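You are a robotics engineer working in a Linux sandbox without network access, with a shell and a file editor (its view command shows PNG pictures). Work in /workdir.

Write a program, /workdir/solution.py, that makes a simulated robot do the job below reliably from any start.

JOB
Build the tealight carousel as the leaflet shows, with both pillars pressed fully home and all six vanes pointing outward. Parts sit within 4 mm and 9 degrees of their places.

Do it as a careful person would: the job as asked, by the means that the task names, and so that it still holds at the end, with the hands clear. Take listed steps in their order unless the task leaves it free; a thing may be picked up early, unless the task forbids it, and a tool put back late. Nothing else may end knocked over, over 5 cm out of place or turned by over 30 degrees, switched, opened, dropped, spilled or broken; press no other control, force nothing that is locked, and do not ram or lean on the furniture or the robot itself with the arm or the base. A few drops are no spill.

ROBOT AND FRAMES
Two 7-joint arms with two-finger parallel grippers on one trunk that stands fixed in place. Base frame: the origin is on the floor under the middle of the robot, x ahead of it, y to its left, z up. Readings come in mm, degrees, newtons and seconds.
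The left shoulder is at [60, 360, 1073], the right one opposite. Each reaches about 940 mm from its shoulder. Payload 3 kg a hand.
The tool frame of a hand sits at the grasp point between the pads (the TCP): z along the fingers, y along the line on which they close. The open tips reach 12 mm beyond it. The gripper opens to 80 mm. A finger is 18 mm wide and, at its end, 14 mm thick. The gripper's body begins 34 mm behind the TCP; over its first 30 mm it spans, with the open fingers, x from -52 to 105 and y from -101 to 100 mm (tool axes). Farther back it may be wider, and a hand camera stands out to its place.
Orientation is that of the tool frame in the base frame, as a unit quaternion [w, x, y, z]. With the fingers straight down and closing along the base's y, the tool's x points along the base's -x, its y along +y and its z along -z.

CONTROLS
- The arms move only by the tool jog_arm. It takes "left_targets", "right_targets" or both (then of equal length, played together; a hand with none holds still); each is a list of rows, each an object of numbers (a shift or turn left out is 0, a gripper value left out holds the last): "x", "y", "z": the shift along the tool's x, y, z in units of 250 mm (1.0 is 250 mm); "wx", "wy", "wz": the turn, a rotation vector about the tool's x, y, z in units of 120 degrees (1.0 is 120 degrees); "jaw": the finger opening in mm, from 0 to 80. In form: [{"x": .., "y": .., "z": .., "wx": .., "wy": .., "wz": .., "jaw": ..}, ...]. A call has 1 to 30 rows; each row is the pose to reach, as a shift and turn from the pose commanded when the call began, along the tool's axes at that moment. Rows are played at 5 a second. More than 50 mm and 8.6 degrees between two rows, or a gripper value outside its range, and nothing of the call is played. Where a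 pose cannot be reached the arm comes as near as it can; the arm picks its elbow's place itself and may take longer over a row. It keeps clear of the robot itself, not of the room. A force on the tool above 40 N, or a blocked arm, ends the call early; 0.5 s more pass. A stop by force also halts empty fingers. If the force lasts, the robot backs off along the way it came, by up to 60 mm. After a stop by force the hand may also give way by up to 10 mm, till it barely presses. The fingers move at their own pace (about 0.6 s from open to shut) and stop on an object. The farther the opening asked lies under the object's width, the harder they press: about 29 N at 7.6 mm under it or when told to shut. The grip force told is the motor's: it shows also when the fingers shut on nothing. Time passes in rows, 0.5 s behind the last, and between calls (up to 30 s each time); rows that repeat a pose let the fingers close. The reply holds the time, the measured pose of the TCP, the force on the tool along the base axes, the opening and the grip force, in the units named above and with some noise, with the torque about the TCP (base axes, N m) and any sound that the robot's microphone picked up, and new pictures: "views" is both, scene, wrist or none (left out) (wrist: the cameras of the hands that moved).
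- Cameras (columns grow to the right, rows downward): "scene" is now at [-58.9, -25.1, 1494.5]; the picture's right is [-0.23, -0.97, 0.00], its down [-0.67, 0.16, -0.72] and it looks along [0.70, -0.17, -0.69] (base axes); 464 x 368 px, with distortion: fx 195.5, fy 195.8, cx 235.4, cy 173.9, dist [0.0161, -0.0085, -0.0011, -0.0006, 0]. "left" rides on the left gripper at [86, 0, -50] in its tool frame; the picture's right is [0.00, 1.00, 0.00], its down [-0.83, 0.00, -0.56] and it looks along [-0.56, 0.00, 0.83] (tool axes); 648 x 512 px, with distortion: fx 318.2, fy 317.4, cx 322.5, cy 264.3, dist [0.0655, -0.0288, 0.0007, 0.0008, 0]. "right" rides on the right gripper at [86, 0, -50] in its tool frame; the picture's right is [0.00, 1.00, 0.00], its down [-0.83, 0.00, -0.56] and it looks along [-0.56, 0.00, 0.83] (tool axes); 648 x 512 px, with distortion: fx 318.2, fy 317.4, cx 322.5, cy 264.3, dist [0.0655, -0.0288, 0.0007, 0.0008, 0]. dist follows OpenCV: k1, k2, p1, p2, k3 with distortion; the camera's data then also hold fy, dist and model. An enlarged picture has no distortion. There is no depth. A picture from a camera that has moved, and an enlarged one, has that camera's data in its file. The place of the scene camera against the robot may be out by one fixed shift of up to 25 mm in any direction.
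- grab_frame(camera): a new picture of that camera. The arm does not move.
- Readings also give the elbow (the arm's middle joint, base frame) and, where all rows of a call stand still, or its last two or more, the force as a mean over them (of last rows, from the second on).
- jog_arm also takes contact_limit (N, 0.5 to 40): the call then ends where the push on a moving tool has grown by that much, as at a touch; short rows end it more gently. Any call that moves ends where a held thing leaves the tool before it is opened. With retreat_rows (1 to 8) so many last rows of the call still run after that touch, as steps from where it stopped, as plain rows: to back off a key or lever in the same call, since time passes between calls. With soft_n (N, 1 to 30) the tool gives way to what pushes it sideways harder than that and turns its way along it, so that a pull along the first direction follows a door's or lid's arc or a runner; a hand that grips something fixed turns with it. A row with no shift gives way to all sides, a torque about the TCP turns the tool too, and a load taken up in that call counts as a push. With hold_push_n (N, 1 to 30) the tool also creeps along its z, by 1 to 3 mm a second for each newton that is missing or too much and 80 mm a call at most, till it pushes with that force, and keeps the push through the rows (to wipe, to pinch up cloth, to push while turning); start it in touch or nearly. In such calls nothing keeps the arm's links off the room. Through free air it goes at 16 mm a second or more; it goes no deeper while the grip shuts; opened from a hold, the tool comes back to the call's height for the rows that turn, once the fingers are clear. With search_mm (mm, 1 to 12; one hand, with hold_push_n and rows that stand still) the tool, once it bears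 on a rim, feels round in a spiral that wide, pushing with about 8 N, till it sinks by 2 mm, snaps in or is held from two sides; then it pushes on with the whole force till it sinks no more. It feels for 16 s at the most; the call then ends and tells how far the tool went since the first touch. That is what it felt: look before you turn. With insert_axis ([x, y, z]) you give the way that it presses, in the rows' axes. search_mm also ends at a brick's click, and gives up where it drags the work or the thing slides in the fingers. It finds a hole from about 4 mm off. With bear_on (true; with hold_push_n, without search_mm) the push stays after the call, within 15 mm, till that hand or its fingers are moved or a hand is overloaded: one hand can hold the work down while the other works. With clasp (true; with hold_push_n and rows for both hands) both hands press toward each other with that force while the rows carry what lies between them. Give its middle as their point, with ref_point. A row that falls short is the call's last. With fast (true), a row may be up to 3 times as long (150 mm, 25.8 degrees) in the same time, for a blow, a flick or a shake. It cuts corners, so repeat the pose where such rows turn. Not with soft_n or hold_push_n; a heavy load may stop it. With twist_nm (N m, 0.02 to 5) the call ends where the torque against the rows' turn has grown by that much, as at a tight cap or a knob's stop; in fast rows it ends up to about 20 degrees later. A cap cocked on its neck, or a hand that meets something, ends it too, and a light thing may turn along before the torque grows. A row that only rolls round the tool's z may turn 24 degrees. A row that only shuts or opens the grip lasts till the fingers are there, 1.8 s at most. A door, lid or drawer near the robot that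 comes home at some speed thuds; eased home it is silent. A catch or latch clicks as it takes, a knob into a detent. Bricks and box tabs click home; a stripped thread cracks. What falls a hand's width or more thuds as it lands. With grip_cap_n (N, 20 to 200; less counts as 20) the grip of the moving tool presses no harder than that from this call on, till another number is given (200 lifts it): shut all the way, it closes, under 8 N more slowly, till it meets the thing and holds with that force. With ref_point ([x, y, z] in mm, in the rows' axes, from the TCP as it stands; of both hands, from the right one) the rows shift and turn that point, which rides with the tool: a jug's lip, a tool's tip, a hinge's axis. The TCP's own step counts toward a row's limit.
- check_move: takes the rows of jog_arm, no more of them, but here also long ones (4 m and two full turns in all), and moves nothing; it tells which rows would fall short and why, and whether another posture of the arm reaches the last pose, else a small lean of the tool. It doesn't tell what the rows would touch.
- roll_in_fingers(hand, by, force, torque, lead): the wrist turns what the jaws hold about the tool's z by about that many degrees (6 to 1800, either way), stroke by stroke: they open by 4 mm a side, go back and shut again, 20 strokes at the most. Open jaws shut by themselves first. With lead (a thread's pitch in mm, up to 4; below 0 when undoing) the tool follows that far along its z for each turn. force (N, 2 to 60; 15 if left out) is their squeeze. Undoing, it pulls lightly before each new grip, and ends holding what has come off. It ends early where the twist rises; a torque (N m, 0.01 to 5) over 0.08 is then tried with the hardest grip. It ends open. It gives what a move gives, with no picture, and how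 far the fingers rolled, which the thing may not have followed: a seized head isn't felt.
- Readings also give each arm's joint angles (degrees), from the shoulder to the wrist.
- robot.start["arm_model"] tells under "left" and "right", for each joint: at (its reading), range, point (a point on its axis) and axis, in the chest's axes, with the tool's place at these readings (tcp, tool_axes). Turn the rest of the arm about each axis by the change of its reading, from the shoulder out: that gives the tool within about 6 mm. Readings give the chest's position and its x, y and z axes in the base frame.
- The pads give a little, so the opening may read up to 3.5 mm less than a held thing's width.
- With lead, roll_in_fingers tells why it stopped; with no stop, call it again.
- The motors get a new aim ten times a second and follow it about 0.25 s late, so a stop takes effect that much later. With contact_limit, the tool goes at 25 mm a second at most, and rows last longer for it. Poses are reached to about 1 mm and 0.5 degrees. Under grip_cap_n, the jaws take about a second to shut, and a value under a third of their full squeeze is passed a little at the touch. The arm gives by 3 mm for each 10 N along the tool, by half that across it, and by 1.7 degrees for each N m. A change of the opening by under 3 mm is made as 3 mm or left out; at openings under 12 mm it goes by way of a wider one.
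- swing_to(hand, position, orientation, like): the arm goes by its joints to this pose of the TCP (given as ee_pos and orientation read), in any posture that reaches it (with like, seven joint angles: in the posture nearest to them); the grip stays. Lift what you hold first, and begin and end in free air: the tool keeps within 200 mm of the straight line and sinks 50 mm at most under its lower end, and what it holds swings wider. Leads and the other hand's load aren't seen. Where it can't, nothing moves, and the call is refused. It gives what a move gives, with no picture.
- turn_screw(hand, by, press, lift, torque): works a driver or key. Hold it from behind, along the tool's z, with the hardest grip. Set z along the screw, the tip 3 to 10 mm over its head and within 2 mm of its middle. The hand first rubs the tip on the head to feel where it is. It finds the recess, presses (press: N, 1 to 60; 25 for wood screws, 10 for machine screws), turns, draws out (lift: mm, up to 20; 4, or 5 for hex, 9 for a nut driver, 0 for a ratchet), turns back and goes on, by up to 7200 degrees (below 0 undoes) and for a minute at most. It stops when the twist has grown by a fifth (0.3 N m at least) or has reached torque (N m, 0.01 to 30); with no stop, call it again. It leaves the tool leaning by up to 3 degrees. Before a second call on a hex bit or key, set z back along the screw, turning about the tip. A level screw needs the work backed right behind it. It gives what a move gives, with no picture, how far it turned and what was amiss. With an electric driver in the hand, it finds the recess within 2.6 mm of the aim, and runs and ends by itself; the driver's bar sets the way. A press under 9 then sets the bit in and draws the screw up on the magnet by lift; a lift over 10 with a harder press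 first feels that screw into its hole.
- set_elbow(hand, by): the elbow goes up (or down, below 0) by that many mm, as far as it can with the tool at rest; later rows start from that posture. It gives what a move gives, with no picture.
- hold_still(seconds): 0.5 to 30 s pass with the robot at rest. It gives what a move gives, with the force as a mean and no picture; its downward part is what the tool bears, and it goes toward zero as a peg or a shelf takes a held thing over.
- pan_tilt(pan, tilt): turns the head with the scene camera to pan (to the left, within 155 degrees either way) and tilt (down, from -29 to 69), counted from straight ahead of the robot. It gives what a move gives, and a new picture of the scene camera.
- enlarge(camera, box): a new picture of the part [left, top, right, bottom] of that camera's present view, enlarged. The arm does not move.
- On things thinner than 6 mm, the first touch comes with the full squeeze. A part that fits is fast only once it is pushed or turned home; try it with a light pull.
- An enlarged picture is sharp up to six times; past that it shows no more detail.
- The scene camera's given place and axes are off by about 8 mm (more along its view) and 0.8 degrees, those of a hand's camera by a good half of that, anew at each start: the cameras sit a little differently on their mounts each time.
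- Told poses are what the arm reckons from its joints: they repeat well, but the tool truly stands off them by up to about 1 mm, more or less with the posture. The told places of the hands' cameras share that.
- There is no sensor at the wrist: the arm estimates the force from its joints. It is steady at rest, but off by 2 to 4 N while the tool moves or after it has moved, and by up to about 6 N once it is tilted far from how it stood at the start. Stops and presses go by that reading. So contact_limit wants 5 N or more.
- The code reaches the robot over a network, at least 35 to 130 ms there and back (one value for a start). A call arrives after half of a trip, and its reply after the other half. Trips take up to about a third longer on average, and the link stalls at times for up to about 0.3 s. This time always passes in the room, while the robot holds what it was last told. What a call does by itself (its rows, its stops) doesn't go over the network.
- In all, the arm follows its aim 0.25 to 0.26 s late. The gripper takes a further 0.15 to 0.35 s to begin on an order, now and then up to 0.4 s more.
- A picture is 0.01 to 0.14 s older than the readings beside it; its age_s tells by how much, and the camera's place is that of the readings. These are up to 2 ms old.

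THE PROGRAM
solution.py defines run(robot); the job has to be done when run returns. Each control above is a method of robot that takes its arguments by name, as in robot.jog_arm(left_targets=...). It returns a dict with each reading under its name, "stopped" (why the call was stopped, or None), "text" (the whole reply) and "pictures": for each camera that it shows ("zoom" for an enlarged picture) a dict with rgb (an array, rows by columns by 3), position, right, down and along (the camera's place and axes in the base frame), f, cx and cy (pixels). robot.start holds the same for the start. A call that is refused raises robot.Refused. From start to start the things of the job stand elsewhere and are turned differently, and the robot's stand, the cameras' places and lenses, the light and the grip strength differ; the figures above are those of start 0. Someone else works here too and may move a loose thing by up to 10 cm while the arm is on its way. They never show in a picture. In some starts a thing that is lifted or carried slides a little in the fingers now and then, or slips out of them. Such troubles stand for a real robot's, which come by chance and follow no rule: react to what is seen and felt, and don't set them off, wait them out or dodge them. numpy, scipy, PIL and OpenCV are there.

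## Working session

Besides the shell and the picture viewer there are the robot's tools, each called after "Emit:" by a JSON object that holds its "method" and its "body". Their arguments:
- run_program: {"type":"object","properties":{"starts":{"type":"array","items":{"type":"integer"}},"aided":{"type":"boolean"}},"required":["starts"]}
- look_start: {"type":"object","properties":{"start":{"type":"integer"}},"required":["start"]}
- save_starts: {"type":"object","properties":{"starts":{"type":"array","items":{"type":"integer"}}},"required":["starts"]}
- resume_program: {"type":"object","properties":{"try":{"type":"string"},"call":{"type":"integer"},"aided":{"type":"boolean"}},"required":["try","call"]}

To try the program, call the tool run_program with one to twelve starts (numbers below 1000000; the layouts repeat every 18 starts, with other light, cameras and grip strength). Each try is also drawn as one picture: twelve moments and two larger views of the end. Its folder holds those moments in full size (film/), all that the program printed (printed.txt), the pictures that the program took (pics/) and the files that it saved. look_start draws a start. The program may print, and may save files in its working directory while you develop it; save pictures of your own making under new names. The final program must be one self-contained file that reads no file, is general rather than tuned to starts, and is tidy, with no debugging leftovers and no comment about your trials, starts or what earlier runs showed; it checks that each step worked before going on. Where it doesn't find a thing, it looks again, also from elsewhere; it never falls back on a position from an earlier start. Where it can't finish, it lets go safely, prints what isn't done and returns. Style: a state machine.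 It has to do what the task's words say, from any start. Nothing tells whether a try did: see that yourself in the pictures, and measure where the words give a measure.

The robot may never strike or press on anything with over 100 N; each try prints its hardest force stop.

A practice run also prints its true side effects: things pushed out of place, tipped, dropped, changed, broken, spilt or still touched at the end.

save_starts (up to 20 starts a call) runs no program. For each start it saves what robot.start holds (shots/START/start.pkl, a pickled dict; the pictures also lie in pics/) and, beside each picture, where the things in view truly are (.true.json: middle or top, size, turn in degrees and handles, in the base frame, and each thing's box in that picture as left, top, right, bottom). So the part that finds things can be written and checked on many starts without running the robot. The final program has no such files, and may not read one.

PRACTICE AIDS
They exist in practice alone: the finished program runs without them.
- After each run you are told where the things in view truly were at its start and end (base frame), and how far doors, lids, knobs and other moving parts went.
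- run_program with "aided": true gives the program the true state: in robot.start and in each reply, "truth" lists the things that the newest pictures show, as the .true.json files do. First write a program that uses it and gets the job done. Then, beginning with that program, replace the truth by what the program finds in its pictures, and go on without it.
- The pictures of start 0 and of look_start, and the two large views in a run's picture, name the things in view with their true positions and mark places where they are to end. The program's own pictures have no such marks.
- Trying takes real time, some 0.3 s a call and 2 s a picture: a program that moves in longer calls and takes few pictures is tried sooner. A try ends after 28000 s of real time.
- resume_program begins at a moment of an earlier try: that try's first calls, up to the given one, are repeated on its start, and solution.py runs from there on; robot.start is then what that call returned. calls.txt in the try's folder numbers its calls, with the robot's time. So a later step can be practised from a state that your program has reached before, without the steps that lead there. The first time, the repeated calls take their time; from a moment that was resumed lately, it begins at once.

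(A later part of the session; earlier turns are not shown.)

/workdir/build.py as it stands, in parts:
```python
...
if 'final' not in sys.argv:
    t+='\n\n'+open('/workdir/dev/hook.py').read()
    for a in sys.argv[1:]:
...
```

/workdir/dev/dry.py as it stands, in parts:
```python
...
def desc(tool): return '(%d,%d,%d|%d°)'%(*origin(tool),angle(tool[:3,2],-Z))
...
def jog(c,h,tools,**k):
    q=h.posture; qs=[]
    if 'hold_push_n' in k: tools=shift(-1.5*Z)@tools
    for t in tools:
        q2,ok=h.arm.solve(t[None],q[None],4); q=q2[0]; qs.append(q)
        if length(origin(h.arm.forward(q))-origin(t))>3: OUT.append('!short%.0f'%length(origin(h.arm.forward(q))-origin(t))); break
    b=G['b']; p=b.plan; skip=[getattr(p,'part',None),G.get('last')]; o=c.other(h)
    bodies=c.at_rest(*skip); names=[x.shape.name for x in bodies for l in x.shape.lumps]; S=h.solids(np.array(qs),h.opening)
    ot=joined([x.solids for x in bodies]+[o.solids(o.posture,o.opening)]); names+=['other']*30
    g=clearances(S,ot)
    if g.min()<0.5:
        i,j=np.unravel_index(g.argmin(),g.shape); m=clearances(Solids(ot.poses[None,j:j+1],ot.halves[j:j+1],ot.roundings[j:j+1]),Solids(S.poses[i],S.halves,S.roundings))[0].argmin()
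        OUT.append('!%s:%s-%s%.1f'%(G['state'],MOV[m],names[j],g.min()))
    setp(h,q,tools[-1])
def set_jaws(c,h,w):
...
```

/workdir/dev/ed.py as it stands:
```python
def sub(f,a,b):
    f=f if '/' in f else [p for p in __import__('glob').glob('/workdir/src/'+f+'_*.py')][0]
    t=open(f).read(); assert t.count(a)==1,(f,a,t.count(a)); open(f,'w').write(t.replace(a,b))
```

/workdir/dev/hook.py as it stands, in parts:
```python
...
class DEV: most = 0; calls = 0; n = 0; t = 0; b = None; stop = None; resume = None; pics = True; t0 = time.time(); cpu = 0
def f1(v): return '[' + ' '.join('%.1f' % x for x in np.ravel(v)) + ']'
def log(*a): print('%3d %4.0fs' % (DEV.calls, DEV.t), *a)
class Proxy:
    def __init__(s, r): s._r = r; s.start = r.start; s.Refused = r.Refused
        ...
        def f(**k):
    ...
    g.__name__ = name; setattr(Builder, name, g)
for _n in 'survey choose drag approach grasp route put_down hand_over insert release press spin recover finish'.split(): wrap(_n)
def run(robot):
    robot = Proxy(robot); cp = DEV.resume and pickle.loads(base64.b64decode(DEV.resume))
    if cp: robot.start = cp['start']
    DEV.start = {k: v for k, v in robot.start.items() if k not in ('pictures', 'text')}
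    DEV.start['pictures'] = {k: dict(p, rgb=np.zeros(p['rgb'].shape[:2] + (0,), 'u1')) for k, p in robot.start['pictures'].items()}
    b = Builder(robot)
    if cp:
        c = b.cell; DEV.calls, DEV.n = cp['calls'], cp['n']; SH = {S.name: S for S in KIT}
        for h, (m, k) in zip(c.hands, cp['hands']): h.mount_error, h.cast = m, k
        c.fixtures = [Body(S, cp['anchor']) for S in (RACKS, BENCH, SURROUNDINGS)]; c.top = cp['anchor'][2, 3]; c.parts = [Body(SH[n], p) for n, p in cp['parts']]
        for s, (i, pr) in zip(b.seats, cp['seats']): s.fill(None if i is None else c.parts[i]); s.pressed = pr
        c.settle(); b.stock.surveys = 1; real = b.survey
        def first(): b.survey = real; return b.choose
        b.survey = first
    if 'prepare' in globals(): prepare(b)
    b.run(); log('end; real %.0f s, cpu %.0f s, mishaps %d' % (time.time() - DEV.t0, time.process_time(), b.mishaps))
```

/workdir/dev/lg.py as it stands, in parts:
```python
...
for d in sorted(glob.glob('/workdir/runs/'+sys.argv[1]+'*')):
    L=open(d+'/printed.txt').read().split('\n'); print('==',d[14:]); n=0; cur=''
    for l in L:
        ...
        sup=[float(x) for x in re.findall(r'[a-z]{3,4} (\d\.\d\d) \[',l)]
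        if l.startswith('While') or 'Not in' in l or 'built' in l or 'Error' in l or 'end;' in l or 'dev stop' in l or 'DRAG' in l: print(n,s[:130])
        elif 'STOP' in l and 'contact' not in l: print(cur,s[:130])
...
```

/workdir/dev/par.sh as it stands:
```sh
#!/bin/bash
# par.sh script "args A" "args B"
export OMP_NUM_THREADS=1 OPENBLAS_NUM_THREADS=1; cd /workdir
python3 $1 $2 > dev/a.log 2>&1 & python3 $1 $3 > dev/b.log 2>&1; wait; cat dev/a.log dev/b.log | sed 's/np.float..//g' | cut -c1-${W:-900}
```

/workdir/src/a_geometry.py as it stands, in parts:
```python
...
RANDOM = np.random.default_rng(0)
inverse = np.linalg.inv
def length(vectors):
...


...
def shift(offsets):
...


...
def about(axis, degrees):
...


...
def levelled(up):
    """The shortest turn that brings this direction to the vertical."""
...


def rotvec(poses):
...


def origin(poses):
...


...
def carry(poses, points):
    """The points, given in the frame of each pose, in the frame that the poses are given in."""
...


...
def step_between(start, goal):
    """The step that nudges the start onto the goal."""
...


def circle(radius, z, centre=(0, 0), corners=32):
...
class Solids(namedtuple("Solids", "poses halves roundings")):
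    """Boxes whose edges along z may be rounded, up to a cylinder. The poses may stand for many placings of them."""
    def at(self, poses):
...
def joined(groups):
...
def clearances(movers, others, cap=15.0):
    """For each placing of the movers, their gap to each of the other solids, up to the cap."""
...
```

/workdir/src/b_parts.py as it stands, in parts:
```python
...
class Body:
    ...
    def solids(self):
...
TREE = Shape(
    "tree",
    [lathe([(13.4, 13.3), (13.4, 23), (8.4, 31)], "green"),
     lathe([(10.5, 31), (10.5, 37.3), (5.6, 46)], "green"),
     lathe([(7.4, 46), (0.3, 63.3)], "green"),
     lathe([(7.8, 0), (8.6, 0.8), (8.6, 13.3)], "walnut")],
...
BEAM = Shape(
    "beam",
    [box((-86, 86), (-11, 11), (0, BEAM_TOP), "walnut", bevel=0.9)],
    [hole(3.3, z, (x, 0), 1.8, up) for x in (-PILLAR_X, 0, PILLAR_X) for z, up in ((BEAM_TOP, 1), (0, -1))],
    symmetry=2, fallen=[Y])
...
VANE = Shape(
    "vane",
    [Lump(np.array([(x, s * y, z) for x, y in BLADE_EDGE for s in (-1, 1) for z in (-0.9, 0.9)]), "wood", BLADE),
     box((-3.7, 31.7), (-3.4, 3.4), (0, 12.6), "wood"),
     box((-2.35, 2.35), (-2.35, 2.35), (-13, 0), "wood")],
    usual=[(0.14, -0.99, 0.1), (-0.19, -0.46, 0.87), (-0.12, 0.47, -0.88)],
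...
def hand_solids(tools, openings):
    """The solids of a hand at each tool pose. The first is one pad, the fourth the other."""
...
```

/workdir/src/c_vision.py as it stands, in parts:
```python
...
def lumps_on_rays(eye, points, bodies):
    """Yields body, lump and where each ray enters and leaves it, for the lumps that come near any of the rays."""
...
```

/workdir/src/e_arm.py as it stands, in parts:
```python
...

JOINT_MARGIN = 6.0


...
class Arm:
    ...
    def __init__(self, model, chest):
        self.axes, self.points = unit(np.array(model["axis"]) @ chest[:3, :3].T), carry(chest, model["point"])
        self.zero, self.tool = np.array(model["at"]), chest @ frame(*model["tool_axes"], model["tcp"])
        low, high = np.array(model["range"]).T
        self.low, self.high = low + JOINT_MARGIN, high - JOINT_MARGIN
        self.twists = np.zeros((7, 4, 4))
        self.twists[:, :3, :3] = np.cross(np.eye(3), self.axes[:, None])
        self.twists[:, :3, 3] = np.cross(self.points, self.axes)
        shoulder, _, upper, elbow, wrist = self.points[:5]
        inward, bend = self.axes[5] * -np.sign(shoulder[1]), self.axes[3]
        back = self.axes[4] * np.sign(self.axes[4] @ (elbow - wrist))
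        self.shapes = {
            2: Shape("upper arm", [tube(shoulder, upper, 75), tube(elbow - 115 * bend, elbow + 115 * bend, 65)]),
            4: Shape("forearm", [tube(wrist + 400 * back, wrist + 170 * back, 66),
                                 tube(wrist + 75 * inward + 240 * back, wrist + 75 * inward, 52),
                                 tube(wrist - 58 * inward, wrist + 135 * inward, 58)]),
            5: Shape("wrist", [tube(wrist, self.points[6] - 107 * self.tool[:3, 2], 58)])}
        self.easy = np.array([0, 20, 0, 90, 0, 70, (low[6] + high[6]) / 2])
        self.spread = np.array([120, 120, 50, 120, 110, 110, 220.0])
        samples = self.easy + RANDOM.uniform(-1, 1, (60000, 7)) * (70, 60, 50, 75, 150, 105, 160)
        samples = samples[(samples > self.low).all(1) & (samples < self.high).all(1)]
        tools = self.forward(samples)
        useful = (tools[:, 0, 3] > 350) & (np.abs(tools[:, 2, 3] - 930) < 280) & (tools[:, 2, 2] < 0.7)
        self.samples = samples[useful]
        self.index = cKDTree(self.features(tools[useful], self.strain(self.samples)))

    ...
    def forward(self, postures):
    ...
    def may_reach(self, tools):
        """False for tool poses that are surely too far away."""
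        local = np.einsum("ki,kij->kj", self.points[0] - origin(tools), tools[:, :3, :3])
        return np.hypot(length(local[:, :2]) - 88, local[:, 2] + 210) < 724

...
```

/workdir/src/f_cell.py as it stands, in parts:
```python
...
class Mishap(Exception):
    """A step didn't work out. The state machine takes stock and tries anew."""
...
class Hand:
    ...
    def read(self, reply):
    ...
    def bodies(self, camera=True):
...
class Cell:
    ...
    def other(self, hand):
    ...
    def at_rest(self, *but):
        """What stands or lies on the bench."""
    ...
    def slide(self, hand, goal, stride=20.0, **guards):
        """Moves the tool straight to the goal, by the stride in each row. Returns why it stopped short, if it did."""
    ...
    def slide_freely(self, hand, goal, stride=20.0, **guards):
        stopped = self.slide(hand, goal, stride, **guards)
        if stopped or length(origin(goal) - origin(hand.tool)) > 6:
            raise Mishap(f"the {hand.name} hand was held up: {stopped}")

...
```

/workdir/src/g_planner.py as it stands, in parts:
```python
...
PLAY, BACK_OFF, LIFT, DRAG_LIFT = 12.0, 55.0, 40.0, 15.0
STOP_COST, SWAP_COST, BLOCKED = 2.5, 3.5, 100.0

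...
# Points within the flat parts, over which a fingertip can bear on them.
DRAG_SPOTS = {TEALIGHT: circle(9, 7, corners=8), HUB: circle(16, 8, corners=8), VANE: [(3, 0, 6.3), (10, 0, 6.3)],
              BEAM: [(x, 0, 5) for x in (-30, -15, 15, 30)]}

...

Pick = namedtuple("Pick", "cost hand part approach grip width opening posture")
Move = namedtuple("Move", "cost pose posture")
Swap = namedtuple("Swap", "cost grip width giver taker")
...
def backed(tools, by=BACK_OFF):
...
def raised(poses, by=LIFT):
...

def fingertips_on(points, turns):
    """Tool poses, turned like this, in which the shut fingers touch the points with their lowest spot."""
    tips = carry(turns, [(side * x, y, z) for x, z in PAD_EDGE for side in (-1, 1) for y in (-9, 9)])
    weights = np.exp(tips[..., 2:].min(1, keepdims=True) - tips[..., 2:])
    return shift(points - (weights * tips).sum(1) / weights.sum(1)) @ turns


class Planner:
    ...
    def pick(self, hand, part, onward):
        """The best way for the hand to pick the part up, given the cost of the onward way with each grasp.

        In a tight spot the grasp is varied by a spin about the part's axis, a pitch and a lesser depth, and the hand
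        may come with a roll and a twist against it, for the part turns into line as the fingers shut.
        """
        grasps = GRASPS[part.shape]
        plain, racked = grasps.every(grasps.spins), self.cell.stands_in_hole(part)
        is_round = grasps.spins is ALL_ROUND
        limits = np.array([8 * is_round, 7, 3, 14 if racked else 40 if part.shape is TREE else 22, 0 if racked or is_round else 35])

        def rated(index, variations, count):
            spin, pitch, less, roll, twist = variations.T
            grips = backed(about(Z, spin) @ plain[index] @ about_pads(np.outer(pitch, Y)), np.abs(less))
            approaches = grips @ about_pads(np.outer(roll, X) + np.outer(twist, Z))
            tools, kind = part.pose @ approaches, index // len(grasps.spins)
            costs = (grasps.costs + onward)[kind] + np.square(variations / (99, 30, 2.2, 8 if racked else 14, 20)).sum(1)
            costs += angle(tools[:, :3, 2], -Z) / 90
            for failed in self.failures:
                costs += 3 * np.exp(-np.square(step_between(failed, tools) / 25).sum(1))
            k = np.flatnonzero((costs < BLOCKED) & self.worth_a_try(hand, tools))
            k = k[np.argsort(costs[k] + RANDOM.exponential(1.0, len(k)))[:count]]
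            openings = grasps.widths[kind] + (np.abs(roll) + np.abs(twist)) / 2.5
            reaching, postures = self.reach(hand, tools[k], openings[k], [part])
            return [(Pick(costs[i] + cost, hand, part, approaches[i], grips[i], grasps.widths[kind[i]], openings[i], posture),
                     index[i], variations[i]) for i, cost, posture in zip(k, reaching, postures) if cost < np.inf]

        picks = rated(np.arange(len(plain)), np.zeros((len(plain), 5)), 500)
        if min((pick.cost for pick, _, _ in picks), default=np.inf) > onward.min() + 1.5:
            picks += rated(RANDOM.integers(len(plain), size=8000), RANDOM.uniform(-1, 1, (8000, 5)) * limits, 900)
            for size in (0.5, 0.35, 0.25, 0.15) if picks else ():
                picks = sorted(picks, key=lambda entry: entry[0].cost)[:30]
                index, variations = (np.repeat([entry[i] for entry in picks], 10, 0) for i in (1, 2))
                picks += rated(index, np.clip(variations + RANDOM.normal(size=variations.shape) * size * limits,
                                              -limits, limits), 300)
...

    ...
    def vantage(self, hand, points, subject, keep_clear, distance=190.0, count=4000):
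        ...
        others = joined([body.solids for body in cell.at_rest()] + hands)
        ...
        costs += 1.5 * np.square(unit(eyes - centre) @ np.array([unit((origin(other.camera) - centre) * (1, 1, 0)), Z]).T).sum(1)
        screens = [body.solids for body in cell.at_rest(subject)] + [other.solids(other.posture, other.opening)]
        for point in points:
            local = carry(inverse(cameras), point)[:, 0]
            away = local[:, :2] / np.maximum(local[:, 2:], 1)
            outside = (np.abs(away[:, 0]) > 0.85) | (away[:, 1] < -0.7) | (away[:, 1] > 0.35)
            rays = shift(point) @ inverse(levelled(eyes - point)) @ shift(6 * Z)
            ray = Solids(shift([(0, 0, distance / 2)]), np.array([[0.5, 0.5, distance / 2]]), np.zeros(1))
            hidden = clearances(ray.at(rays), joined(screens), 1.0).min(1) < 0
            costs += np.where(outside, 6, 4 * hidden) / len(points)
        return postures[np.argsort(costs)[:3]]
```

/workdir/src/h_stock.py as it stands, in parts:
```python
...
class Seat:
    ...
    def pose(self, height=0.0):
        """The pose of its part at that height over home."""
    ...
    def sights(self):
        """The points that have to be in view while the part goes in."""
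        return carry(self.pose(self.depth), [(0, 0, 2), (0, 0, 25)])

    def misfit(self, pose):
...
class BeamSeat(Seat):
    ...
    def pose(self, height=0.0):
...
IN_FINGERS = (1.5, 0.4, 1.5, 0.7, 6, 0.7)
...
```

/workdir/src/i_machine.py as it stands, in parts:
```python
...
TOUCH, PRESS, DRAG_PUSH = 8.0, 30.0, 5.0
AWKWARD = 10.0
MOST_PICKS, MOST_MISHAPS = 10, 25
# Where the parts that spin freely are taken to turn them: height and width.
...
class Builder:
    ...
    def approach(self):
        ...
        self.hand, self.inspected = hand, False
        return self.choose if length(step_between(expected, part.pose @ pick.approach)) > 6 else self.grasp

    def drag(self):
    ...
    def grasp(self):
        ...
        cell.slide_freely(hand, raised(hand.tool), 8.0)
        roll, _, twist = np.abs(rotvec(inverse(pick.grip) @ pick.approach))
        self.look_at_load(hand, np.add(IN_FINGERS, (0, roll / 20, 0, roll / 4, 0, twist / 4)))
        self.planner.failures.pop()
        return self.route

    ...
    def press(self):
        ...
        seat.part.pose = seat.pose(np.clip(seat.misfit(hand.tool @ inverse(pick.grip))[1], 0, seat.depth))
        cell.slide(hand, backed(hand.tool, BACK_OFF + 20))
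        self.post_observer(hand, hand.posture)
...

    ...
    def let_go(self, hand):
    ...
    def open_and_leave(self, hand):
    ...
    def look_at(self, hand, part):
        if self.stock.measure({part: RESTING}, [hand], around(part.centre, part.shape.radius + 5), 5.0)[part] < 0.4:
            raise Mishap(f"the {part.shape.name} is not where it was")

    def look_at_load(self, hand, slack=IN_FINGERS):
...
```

```bash
cd /workdir; cat > /tmp/e1.py <<'EOF'
exec(open('/workdir/dev/ed.py').read())
sub('e','JOINT_MARGIN = 6.0\n','JOINT_MARGIN, LEAST_BEND = 6.0, 36.0\n')
sub('e','''        self.low, self.high = low + JOINT_MARGIN, high - JOINT_MARGIN
''','''        self.low, self.high = low + JOINT_MARGIN, high - JOINT_MARGIN
        self.low[3] = LEAST_BEND
''')
sub('e','local[:, 2] + 210) < 724','local[:, 2] + 210) < 719')
sub('f','''        stopped = self.slide(hand, goal, stride, **guards)
        if stopped or length(origin(goal) - origin(hand.tool)) > 6:
''','''        stopped = self.slide(hand, goal, stride, **guards)
        if length(step_between(hand.tool, goal)) > (2.5 if stopped else 6):
''')
sub('g','''        screens = [body.solids for body in cell.at_rest(subject)] + [other.solids(other.posture, other.opening)]
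        for point in points:
''','''        screens = cell.at_rest(subject) + other.bodies()
        for point in points:
''')
sub('g','''            rays = shift(point) @ inverse(levelled(eyes - point)) @ shift(6 * Z)
            ray = Solids(shift([(0, 0, distance / 2)]), np.array([[0.5, 0.5, distance / 2]]), np.zeros(1))
            hidden = clearances(ray.at(rays), joined(screens), 1.0).min(1) < 0
''','''            hidden = np.zeros(len(eyes), bool)
            for _, _, enter, leave in lumps_on_rays(point, eyes, screens):
                hidden |= (enter < 1) & (leave > np.maximum(enter, 0.03))
''')
sub('h','''        return carry(self.pose(self.depth), [(0, 0, 2), (0, 0, 25)])
''','''        return carry(self.pose(self.depth), [(0, 0, 2), (0, 0, 25), *circle(8, 4, corners=4)])
''')
sub('g','''HUB: circle(16, 8, corners=8), VANE: [(3, 0, 6.3), (10, 0, 6.3)],
              BEAM''','''HUB: circle(16, 8, corners=8),
              BEAM''')
EOF
python3 /tmp/e1.py; (time W=900 dev/par.sh dev/dry.py "0 1 2 3 4 5 6 7 8" "9 10 11 12 13 14 15 16 17") > /tmp/dry.log 2>&1; cat /tmp/dry.log
```

```text
0 36s legs170 |te:R3.2(746,41,761|8°)pt1 w38 r-8 t0 
  |tr:L5.9(852,59,780|25°)pt0 w21 r11 t0 put_6.4 |tr:R1.6 spin 
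  |va:R12.4(870,-566,759|17°)pt82 w1 r17 t-1 hand9.1 put_7.9 
  |va:R10.8(698,-556,755|17°)pt83 w12 r11 t15 hand9.0 hand5.0 
  |va:R9.0(632,-224,755|1°)pt82 w12 r6 t1 hand9.1 hand5.0 <The carousel is built.>
1 24s legs147 
  |te:R5.4(890,-103,761|35°)pt1 w38 r-9 t0 |tr:L3.9(787,103,781|0°)pt0 w21 r0 t0 put_6.0 |tr:R1.5 spin 
  |va:R4.4(924,-436,763|32°)pt28 w6 r-1 t-2 |va:R2.9(580,-433,762|15°)pt29 w6 r18 t3 <The carousel is built.>
2 23s legs152 
  |tr:L5.3(837,37,780|27°)pt0 w21 r-9 t0 put_6.5 |tr:R1.5 spin |va:R3.8(878,-431,778|10°)pt3 w6 r-8 t0 
  |va:R9.1(564,-363,755|1°)pt82 w12 r5 t0 hand9.0 hand5.0 <The carousel is built.>
3 28s legs153 |te:R2.4 !insert:pad-base-0.1 |tr:R1.8 spin 
  |va:R10.1(704,-549,755|16°)pt83 w12 r-8 t8 hand9.0 hand4.9 
  |va:R14.2(894,-530,756|23°)pt84 w12 r8 t-26 !grasp:nub-vane0.3 hand9.0 hand4.9 
  |va:R9.3(620,-533,754|3°)pt83 w12 r-6 t-1 hand9.5 hand5.2 <The carousel is built.>
4 28s legs159 |tr:R1.4 spin 
  |tr:L8.3(881,59,793|41°)pt0 w14 r-5 t0 put_6.8 
  |va:R4.2(879,-430,778|12°)pt3 w6 r-8 t0 
  |va:R13.9(594,-557,754|21°)pt83 w12 r-18 t28 hand9.1 hand5.0 
  |va:R10.8(545,-221,754|25°)pt148 w6 r-5 t-19 hand9.1 hand5.0 
  |va:R9.5(763,-498,755|3°)pt82 w12 r-6 t1 hand9.9 hand5.5 <The carousel is built.>
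5 39s legs169 
  |te:L7.3(855,134,759|11°)pt2 w38 r8 t0 put_6.7 
  |te:L4.4(768,145,758|2°)pt2 w38 r0 t0 put_6.5 |tr:R1.5 spin |pi:R0.5 !short18 
  |va:R15.1(894,-467,754|21°)pt82 w12 r5 t-35 hand9.2 hand5.0 
  |va:R9.7(635,-512,754|0°)pt83 w12 r-6 t-7 hand9.4 hand5.1 
  |va:R9.4(653,-308,754|2°)pt82 w12 r-5 t-2 hand9.5 hand5.1 <The carousel is built.>
6 30s legs169 |tr:R2.4 spin 
  |tr:L12.5(904,101,795|33°)pt0 w14 r-27 t0 put_6.5 
  |va:R10.2(802,-589,756|5°)pt83 w12 r-8 t-13 hand9.6 hand5.2 
  |va:R9.1(615,-350,756|2°)pt82 w12 r5 t-2 hand9.0 hand5.0 |va:R3.3(878,-431,779|11°)pt3 w6 r8 t0 
  |va:R9.3(680,-485,756|4°)pt82 w12 r-7 t0 hand9.7 hand5.3 <The carousel is built.>
7 28s legs142 
  |te:L5.2(817,62,760|15°)pt1 w38 r6 t0 put_6.4 |tr:R2.0 spin |fi:R3.5(636,-604,755|17°)pt0 w18 r0 t0 
  |va:R15.8(868,-557,754|22°)pt83 w12 r-21 t35 hand9.1 hand4.9 
  |va:R9.9(786,-499,754|2°)pt82 w12 r-7 t9 hand9.2 hand5.0 <The carousel is built.>
8 23s legs135 |tr:R3.5(783,48,794|12°)pt0 w14 r-1 t0 spin 
  |va:R5.5(878,-428,776|18°)pt3 w6 r13 t0 
  |va:R9.2(748,-543,755|3°)pt83 w12 r6 t1 hand9.1 hand5.1 <The carousel is built.>
9 26s legs153 |tr:R1.5 spin 
  |hu:L8.9(877,65,771|39°)pt0 w16 r-20 t0 put_6.0 
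  |va:R9.7(810,-563,756|14°)pt82 w12 r9 t9 hand8.9 hand5.0 
  |va:R9.1(550,-344,755|2°)pt82 w12 r5 t0 hand9.0 hand5.0 |va:R3.4(878,-431,778|11°)pt3 w6 r8 t0 <The carousel is built.>
10 30s legs168 
  |tu:L6.2(928,49,933|48°)pt0 w5 r0 t0 hand5.9 inse4.2 spin 
  |tr:L4.8(809,46,781|19°)pt0 w21 r0 t0 put_6.3 |tr:R1.5 spin 
  |va:R14.1(891,-556,759|30°)pt83 w1 r10 t35 hand7.8 inse3.0 
  |va:R9.3(835,-503,755|2°)pt84 w12 r-4 t0 hand9.2 hand5.0 
  |va:R9.4(634,-549,755|11°)pt82 w12 r-7 t3 hand9.3 hand5.1 <The carousel is built.>
11 30s legs144 
  |DRAG tealight l13.0 (891,82,769|33°) pull [-76.   0.   0.] 
  |te:L4.4(804,82,760|4°)pt1 w38 r4 t0 put_6.3 |tr:R1.5 spin |va:R3.6(879,-431,778|12°)pt3 w6 r-8 t0 
  |va:R9.0(613,-482,755|3°)pt82 w12 r-5 t1 hand9.3 hand5.1 <While in state 'choose': there is no way to get at a vane.> <While in state 'choose': there is no way to get at a vane.> <While in state 'choose': there is no way to get at a vane.>
12 28s legs143 |tu:L2.3 inse4.5 spin |tr:L3.2(776,71,779|35°)pt0 w21 r0 t0 put_6.6 |tr:R1.5 spin 
  |va:R4.1(880,-377,776|21°)pt3 w6 r9 t0 
  |va:R9.2(785,-477,755|3°)pt83 w12 r5 t1 hand9.1 hand5.0 
  |va:L9.1(576,-249,757|51°)pt82 w1 r11 t26 hand5.4 <The carousel is built.>
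13 26s legs149 
  |te:L4.8(792,79,760|19°)pt0 w38 r0 t0 put_6.4 |tr:R2.9(849,-64,781|24°)pt0 w21 r-11 t0 put_6.4 |tr:R1.5 spin |pi:R0.4 !short28 
  |va:R12.0(905,-547,754|30°)pt84 w12 r-10 t5 hand9.1 hand5.0 
  |va:R9.1(655,-325,755|0°)pt83 w12 r-6 t-1 hand9.3 hand5.1 <The carousel is built.>
14 24s legs152 |te:L3.8(760,58,760|1°)pt1 w38 r0 t0 put_6.6 |tr:R1.9 spin |va:R4.0(878,-431,778|13°)pt3 w6 r-8 t0 
  |va:R10.5(691,-571,755|7°)pt82 w12 r-4 t20 hand9.5 hand5.1 
  |va:R9.3(827,-502,755|4°)pt83 w12 r-4 t-2 hand9.4 hand5.1 <The carousel is built.>
15 39s legs178 |te:R3.6(864,-28,759|46°)pt1 w38 r-3 t0 
  |tu:L5.6(877,116,934|27°)pt0 w5 r0 t0 hand6.0 inse4.2 |tr:R3.3(738,139,781|20°)pt0 w21 r14 t0 spin 
  |va:R11.1(880,-380,778|10°)pt3 w6 r6 t0 hand9.0 hand5.2 
  |va:R9.3(595,-503,755|1°)pt83 w12 r-4 t0 hand9.3 hand5.0 
  |va:R9.3(560,-285,755|3°)pt82 w12 r5 t0 hand9.2 hand5.1 
  |va:R9.2(784,-449,755|2°)pt83 w12 r3 t2 hand9.2 hand4.9 
  |va:R9.2(669,-417,755|1°)pt82 w12 r-6 t0 hand9.6 hand5.3 
  |va:L7.6(570,-128,759|17°)pt83 w1 r-17 t0 hand4.9 <The carousel is built.>
16 38s legs152 
  |tr:L4.8(811,73,781|10°)pt0 w21 r0 t0 put_6.1 |tr:R1.4 spin 
  |va:R15.7(775,-564,760|20°)pt83 w1 r-15 t-34 hand9.2 put_7.9 
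  |va:R9.1(660,-241,755|1°)pt83 w12 r6 t-2 hand9.0 hand4.9 
  |va:R9.1(610,-516,755|2°)pt83 w12 r5 t0 hand9.0 hand4.9 
  |va:L9.2(562,-292,757|47°)pt82 w1 r12 t26 hand5.4 <While in state 'choose': there is no way to get at a vane.> <While in state 'choose': there is no way to get at a vane.> <While in state 'choose': there is no way to get at a vane.>
17 23s legs135 |tr:R3.2(884,-64,779|50°)pt0 w21 r1 t0 spin 
  |va:R11.1(683,-365,759|14°)pt83 w1 r-21 t0 hand7.9 inse3.0 
  |va:R9.5(573,-385,755|4°)pt82 w12 r6 t-6 hand9.1 hand5.0 |va:R3.5(878,-431,778|12°)pt3 w6 r9 t0 <The carousel is built.>

real	4m30.286s
user	8m47.263s
sys	0m2.135s
```

```bash
cd /workdir; cat > /tmp/e2.py <<'EOF'
exec(open('/workdir/dev/ed.py').read())
sub('g','''def fingertips_on(''','''def span(widths, rolls, twists):
    """The opening that goes round a thing of this width which lies askew between the pads."""
    rolls, twists = np.radians(np.abs(rolls)), np.radians(np.abs(twists))
    return np.minimum((widths + PLAY + 18 * np.sin(twists) + 22 * np.sin(rolls)) / np.cos(twists), 80) - PLAY


def fingertips_on(''')
sub('g','''        limits = np.array([8 * is_round, 7, 3, 14 if racked else 40 if part.shape is TREE else 22, 0 if racked or is_round else 35])

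        def rated(index, variations, count):
''','''        most_roll = 14 if racked else 40 if part.shape is TREE else 22
        limits = np.array([8 * is_round, 7, 3, most_roll, 0 if racked or is_round else 62])

        def rated(index, variations, count, chance=1.0):
''')
sub('g','''            k = k[np.argsort(costs[k] + RANDOM.exponential(1.0, len(k)))[:count]]
            openings = grasps.widths[kind] + (np.abs(roll) + np.abs(twist)) / 2.5
''','''            k = k[np.argsort(costs[k] + RANDOM.exponential(chance, len(k)))[:count]]
            openings = span(grasps.widths[kind], roll, twist)
            for by in (0, 12) if variations.any() else ():
                k = k[clearances(hand_solids(backed(approaches[k], by), openings[k] + PLAY), part.shape.solids).min(1) > 1]
''')
sub('g','''        if min((pick.cost for pick, _, _ in picks), default=np.inf) > onward.min() + 1.5:
            picks += rated(RANDOM.integers(len(plain), size=8000), RANDOM.uniform(-1, 1, (8000, 5)) * limits, 900)
''','''        for margin, chance in ((1.5, 1.0), (AWKWARD, 30.0)):
            if min((pick.cost for pick, _, _ in picks), default=np.inf) < onward.min() + margin:
                break
            variations = RANDOM.uniform(-1, 1, (9000, 5)) * limits
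            picks += rated(RANDOM.integers(len(plain), size=len(variations)), variations, 1200, chance)
''')
sub('g','STOP_COST, SWAP_COST, BLOCKED = 2.5, 3.5, 100.0','STOP_COST, SWAP_COST, AWKWARD, BLOCKED = 2.5, 3.5, 10.0, 100.0')
sub('i','AWKWARD = 10.0\n','MOST_TWIST = 30.0\n')
sub('i','''        return self.choose if length(step_between(expected, part.pose @ pick.approach)) > 6 else self.grasp
''','''        if length(step_between(expected, part.pose @ pick.approach)) > 6:
            return self.choose
        return self.square_up if pick.skew[2] > MOST_TWIST else self.grasp

    def square_up(self):
        """Turns a part that lies too much askew for a grasp, by half shutting the fingers around it."""
        cell, pick = self.cell, self.plan
        cell.slide_freely(pick.hand, pick.part.pose @ pick.approach, 5.0, contact_limit=TOUCH)
        cell.set_jaws(pick.hand, span(pick.width, pick.skew[0], 5.0))
        self.open_and_leave(pick.hand)
        cell.parts.remove(pick.part)
        return self.survey
''')
sub('i','''        roll, _, twist = np.abs(rotvec(inverse(pick.grip) @ pick.approach))
        self.look_at_load(hand, np.add(IN_FINGERS, (0, roll / 20, 0, roll / 4, 0, twist / 4)))
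''','''        roll, _, twist = pick.skew
        try:
            self.look_at_load(hand, np.add(IN_FINGERS, (twist / 20, roll / 20, 0, roll / 4, 0, twist / 4)))
        except Mishap:
            if hand.load:
                cell.slide(hand, raised(hand.tool, -LIFT), 4.0, contact_limit=TOUCH)
                self.let_go(hand)
            raise
''')
sub('g','''Pick = namedtuple("Pick", "cost hand part approach grip width opening posture")
''','''class Pick(namedtuple("Pick", "cost hand part approach grip width opening posture")):
    """The tool's poses in the part's frame as the fingers come round it and once they are shut."""

    @property
    def skew(self):
        """The roll, the pitch and the twist by which the part turns into line."""
        return np.abs(rotvec(inverse(self.grip) @ self.approach))


''')
sub('dev/hook.py',"survey choose drag approach","survey choose drag square_up approach")
sub('dev/dry.py',"survey choose drag approach","survey choose drag square_up approach")
sub('dev/dry.py',"        r=f(b)\n","""        if name=='square_up': OUT.append('SQ'); tl=p.part.pose@p.approach; yaw=rotvec(tl@inverse(p.grip)@inverse(p.part.pose))[2]; c=shift(origin(tl)); p.part.pose=c@about(Z,yaw-12*np.sign(yaw))@inverse(c)@p.part.pose
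        r=f(b)
        if name=='square_up': b.cell.parts.append(p.part)
""")
EOF
python3 /tmp/e2.py; (time W=900 dev/par.sh dev/dry.py "11 6 7" "16 10 5") > /tmp/dry.log 2>&1; cat /tmp/dry.log
```

```text
11 36s legs159 
  |DRAG tealight l11.4 (876,72,769|26°) pull [-80.  11.   0.] 
  |te:L4.7(800,92,760|1°)pt1 w38 r0 t0 put_6.1 |tr:R1.5 spin |va:R3.6(878,-431,778|12°)pt3 w6 r-8 t0 
  |va:R19.0(729,-575,755|14°)pt83 w12 r22 t52 SQ !square_up:cam-vane-6.6 
  |va:R10.2(728,-575,755|12°)pt83 w12 r9 t13 hand9.0 hand5.0 
  |va:R9.1(613,-482,755|2°)pt82 w12 r-5 t0 hand9.5 hand5.0 <The carousel is built.>
6 32s legs158 
  |tr:L13.4(904,99,793|36°)pt0 w14 r30 t0 put_6.3 |tr:R2.5 spin 
  |va:R10.2(802,-589,756|6°)pt83 w12 r-7 t-13 hand9.4 hand5.2 
  |va:R9.1(615,-351,756|1°)pt82 w12 r-5 t0 hand9.3 hand5.1 |va:R3.3(878,-431,778|13°)pt3 w6 r8 t0 
  |va:R9.3(680,-485,756|6°)pt82 w12 r-7 t0 hand9.5 hand5.2 <The carousel is built.>
7 31s legs152 
  |te:L5.2(817,62,760|15°)pt1 w38 r7 t0 put_6.4 |tr:R2.0 spin |fi:R3.3(636,-604,755|17°)pt0 w18 r0 t0 
  |va:R16.2(868,-557,755|19°)pt83 w12 r-21 t39 SQ !short46 !square_up:pad-bench-28.5 !short22 !square_up:pad-bench-9.5 
  |va:R10.7(865,-557,754|31°)pt83 w12 r-10 t4 hand9.0 hand4.9 
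  |va:R10.0(786,-500,755|2°)pt82 w12 r-7 t10 hand9.4 hand5.0 <The carousel is built.>
16 43s legs184 
  |tr:L4.8(811,73,781|10°)pt0 w21 r0 t0 put_6.1 |tr:R1.4 spin 
  |va:R19.7(921,-542,759|35°)pt84 w1 r-1 t-51 SQ !short48 !square_up:pad-bench-27.6 !square_up:elbow-surroundings-42.2 
  |va:R15.4(826,-569,755|12°)pt83 w12 r4 t47 SQ 
  |va:R10.3(891,-495,754|26°)pt84 w12 r0 t-13 hand9.1 hand5.0 
  |va:R10.3(825,-570,756|10°)pt83 w12 r-3 t14 hand9.7 hand5.4 
  |va:R9.1(660,-241,755|2°)pt83 w12 r6 t-3 hand9.0 hand4.8 
  |va:R9.3(610,-517,755|3°)pt83 w12 r-6 t0 hand9.5 hand5.1 
  |va:L9.1(562,-291,757|48°)pt82 w1 r14 t23 hand5.4 <The carousel is built.>
10 35s legs169 
  |tu:L6.2(928,49,933|49°)pt0 w5 r1 t0 hand6.0 inse4.2 spin 
  |tr:L4.8(809,46,781|19°)pt0 w21 r0 t0 put_6.3 |tr:R1.5 spin 
  |va:R14.0(892,-557,758|32°)pt83 w1 r10 t39 SQ 
  |va:R12.6(891,-558,757|34°)pt83 w1 r14 t29 hand7.6 inse3.0 
  |va:R9.4(835,-504,755|3°)pt84 w12 r-4 t0 hand9.5 hand5.0 
  |va:R9.4(635,-549,754|16°)pt82 w12 r-7 t-1 hand9.2 hand5.1 <The carousel is built.>
5 47s legs169 
  |te:L6.3(855,134,758|12°)pt2 w38 r8 t0 put_5.9 
  |te:L4.4(768,145,758|2°)pt2 w38 r0 t0 put_6.5 |tr:R1.5 spin 
  |va:R15.0(894,-468,754|20°)pt82 w12 r5 t-36 SQ !square_up:elbow-surroundings-0.6 !square_up:elbow-surroundings-3.9 
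  |va:R11.8(895,-467,754|19°)pt82 w12 r-2 t-15 hand9.1 hand5.0 
  |va:R9.7(634,-512,754|1°)pt83 w12 r-6 t-5 hand9.4 hand5.1 
  |va:R9.4(654,-308,754|3°)pt82 w12 r-6 t0 hand9.5 hand5.1 <The carousel is built.>

real	2m6.068s
user	3m45.181s
sys	0m1.136s
```

```bash
cd /workdir; cat > /tmp/e3.py <<'EOF'
exec(open('/workdir/dev/ed.py').read())
sub('dev/dry.py',"c=shift(origin(tl)); p.part.pose=c@about(Z,yaw-12*np.sign(yaw))@inverse(c)@p.part.pose\n","c=shift(origin(tl))\n")
sub('dev/dry.py',"        if name=='square_up': b.cell.parts.append(p.part)\n","        if name=='square_up': b.cell.parts.append(p.part); p.part.pose=c@about(Z,yaw-12*np.sign(yaw))@inverse(c)@p.part.pose\n")
sub('dev/dry.py',"OUT.append('!short%.0f'%length(origin(h.arm.forward(q))-origin(t))); break","OUT.append('!%s:short%.0f %s %s'%(G['state'],length(origin(h.arm.forward(q))-origin(t)),desc(t),q.round())); break")
EOF
python3 /tmp/e3.py; (time W=900 dev/par.sh dev/dry.py "11 13 7" "16 5") > /tmp/dry.log 2>&1; cat /tmp/dry.log | grep -v "^  |va:R9"
```

```text
11 38s legs159 
  |DRAG tealight l11.4 (876,72,769|26°) pull [-80.  11.   0.] 
  |te:L4.7(800,92,760|1°)pt1 w38 r0 t0 put_6.1 |tr:R1.5 spin |va:R3.6(878,-431,778|12°)pt3 w6 r-8 t0 
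  |va:R19.0(729,-575,755|14°)pt83 w12 r22 t52 SQ 
  |va:R10.2(728,-575,755|12°)pt83 w12 r9 t13 hand9.0 hand5.0 
13 28s legs150 
  |te:L4.8(792,79,760|19°)pt0 w38 r0 t0 put_6.6 |tr:R2.8(849,-64,780|29°)pt0 w21 r-11 t0 spin |pi:R0.4 !press:short15 (824,-149,1001|0°) [15. 60.  0. 36.  0. 86. 46.] 
  |va:R11.7(905,-547,754|29°)pt84 w12 r-10 t6 hand9.1 hand4.9 
7 31s legs155 
  |te:L5.2(817,62,759|14°)pt1 w38 r5 t0 put_6.4 |tr:R1.8 spin |fi:R3.5(637,-604,755|17°)pt0 w18 r0 t0 
  |va:R16.2(868,-557,754|17°)pt83 w12 r19 t40 SQ 
  |va:R10.6(867,-557,754|24°)pt83 w12 r-9 t7 hand9.0 hand4.9 
  |va:R10.0(786,-499,755|4°)pt82 w12 r-7 t14 hand9.3 hand5.1 <The carousel is built.>
16 44s legs184 
  |tr:L4.8(811,73,781|10°)pt0 w21 r0 t0 put_6.1 |tr:R1.4 spin 
  |va:R19.7(921,-542,759|35°)pt84 w1 r-1 t-51 SQ 
  |va:R15.4(826,-569,755|12°)pt83 w12 r4 t47 SQ 
  |va:R10.3(891,-495,754|26°)pt84 w12 r0 t-13 hand9.1 hand5.0 
  |va:R10.3(825,-570,756|10°)pt83 w12 r-3 t14 hand9.7 hand5.4 
  |va:L9.1(562,-291,757|48°)pt82 w1 r14 t23 hand5.4 <The carousel is built.>
5 42s legs163 
  |te:L6.9(855,134,759|11°)pt2 w38 r9 t0 put_5.9 |te:L2.1 |te:R2.6(851,-65,757|23°)pt2 w38 r0 t0 |tr:R1.5 spin |pi:R0.5 !press:short19 (818,-133,1000|0°) [16. 61.  1. 36. -0. 86. -8.] 
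  |va:R15.4(894,-468,755|19°)pt82 w12 r5 t-33 SQ 
  |va:R12.1(895,-467,754|20°)pt82 w12 r-1 t-19 hand9.1 hand5.0 

real	1m38.793s
user	3m3.289s
sys	0m1.515s
```

```bash
cd /workdir; cat > /tmp/e4.py <<'EOF'
exec(open('/workdir/dev/ed.py').read())
sub('i','cell.slide(hand, backed(hand.tool, BACK_OFF + 20))','cell.slide(hand, backed(hand.tool))')
sub('i','''[part] < 0.4:
            raise Mishap(f"the {part.shape.name} is not where it was")''','''[part] < 0.5:
            self.cell.parts.remove(part)
            raise Mishap(f"the {part.shape.name} is not where it was")''')
sub('dev/hook.py',"def log(*a): print('%3d %4.0fs' % (DEV.calls, DEV.t), *a)\n","""_print = print
def log(*a):
    with open('log.txt', 'a') as f: _print('%3d %4.0fs' % (DEV.calls, DEV.t), *a, file=f)
def print(*a):
    _print(DEV.calls, *a)
    with open('log.txt', 'a') as f: _print(*a, file=f)
""")
sub('dev/hook.py',"    b.run(); log(","    b.run(); print(")
sub('dev/lg.py',"'/printed.txt'","'/log.txt'")
sub('dev/lg.py',"or 'DRAG' in l","or 'DRAG' in l or 'SQUARE' in l")
EOF
python3 /tmp/e4.py; python3 build.py most=6; du -sh runs; df -h /workdir | tail -1
```

```text
2433 lines
960M	runs
/dev/vda        252G  2.5G   79G   4% /
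```

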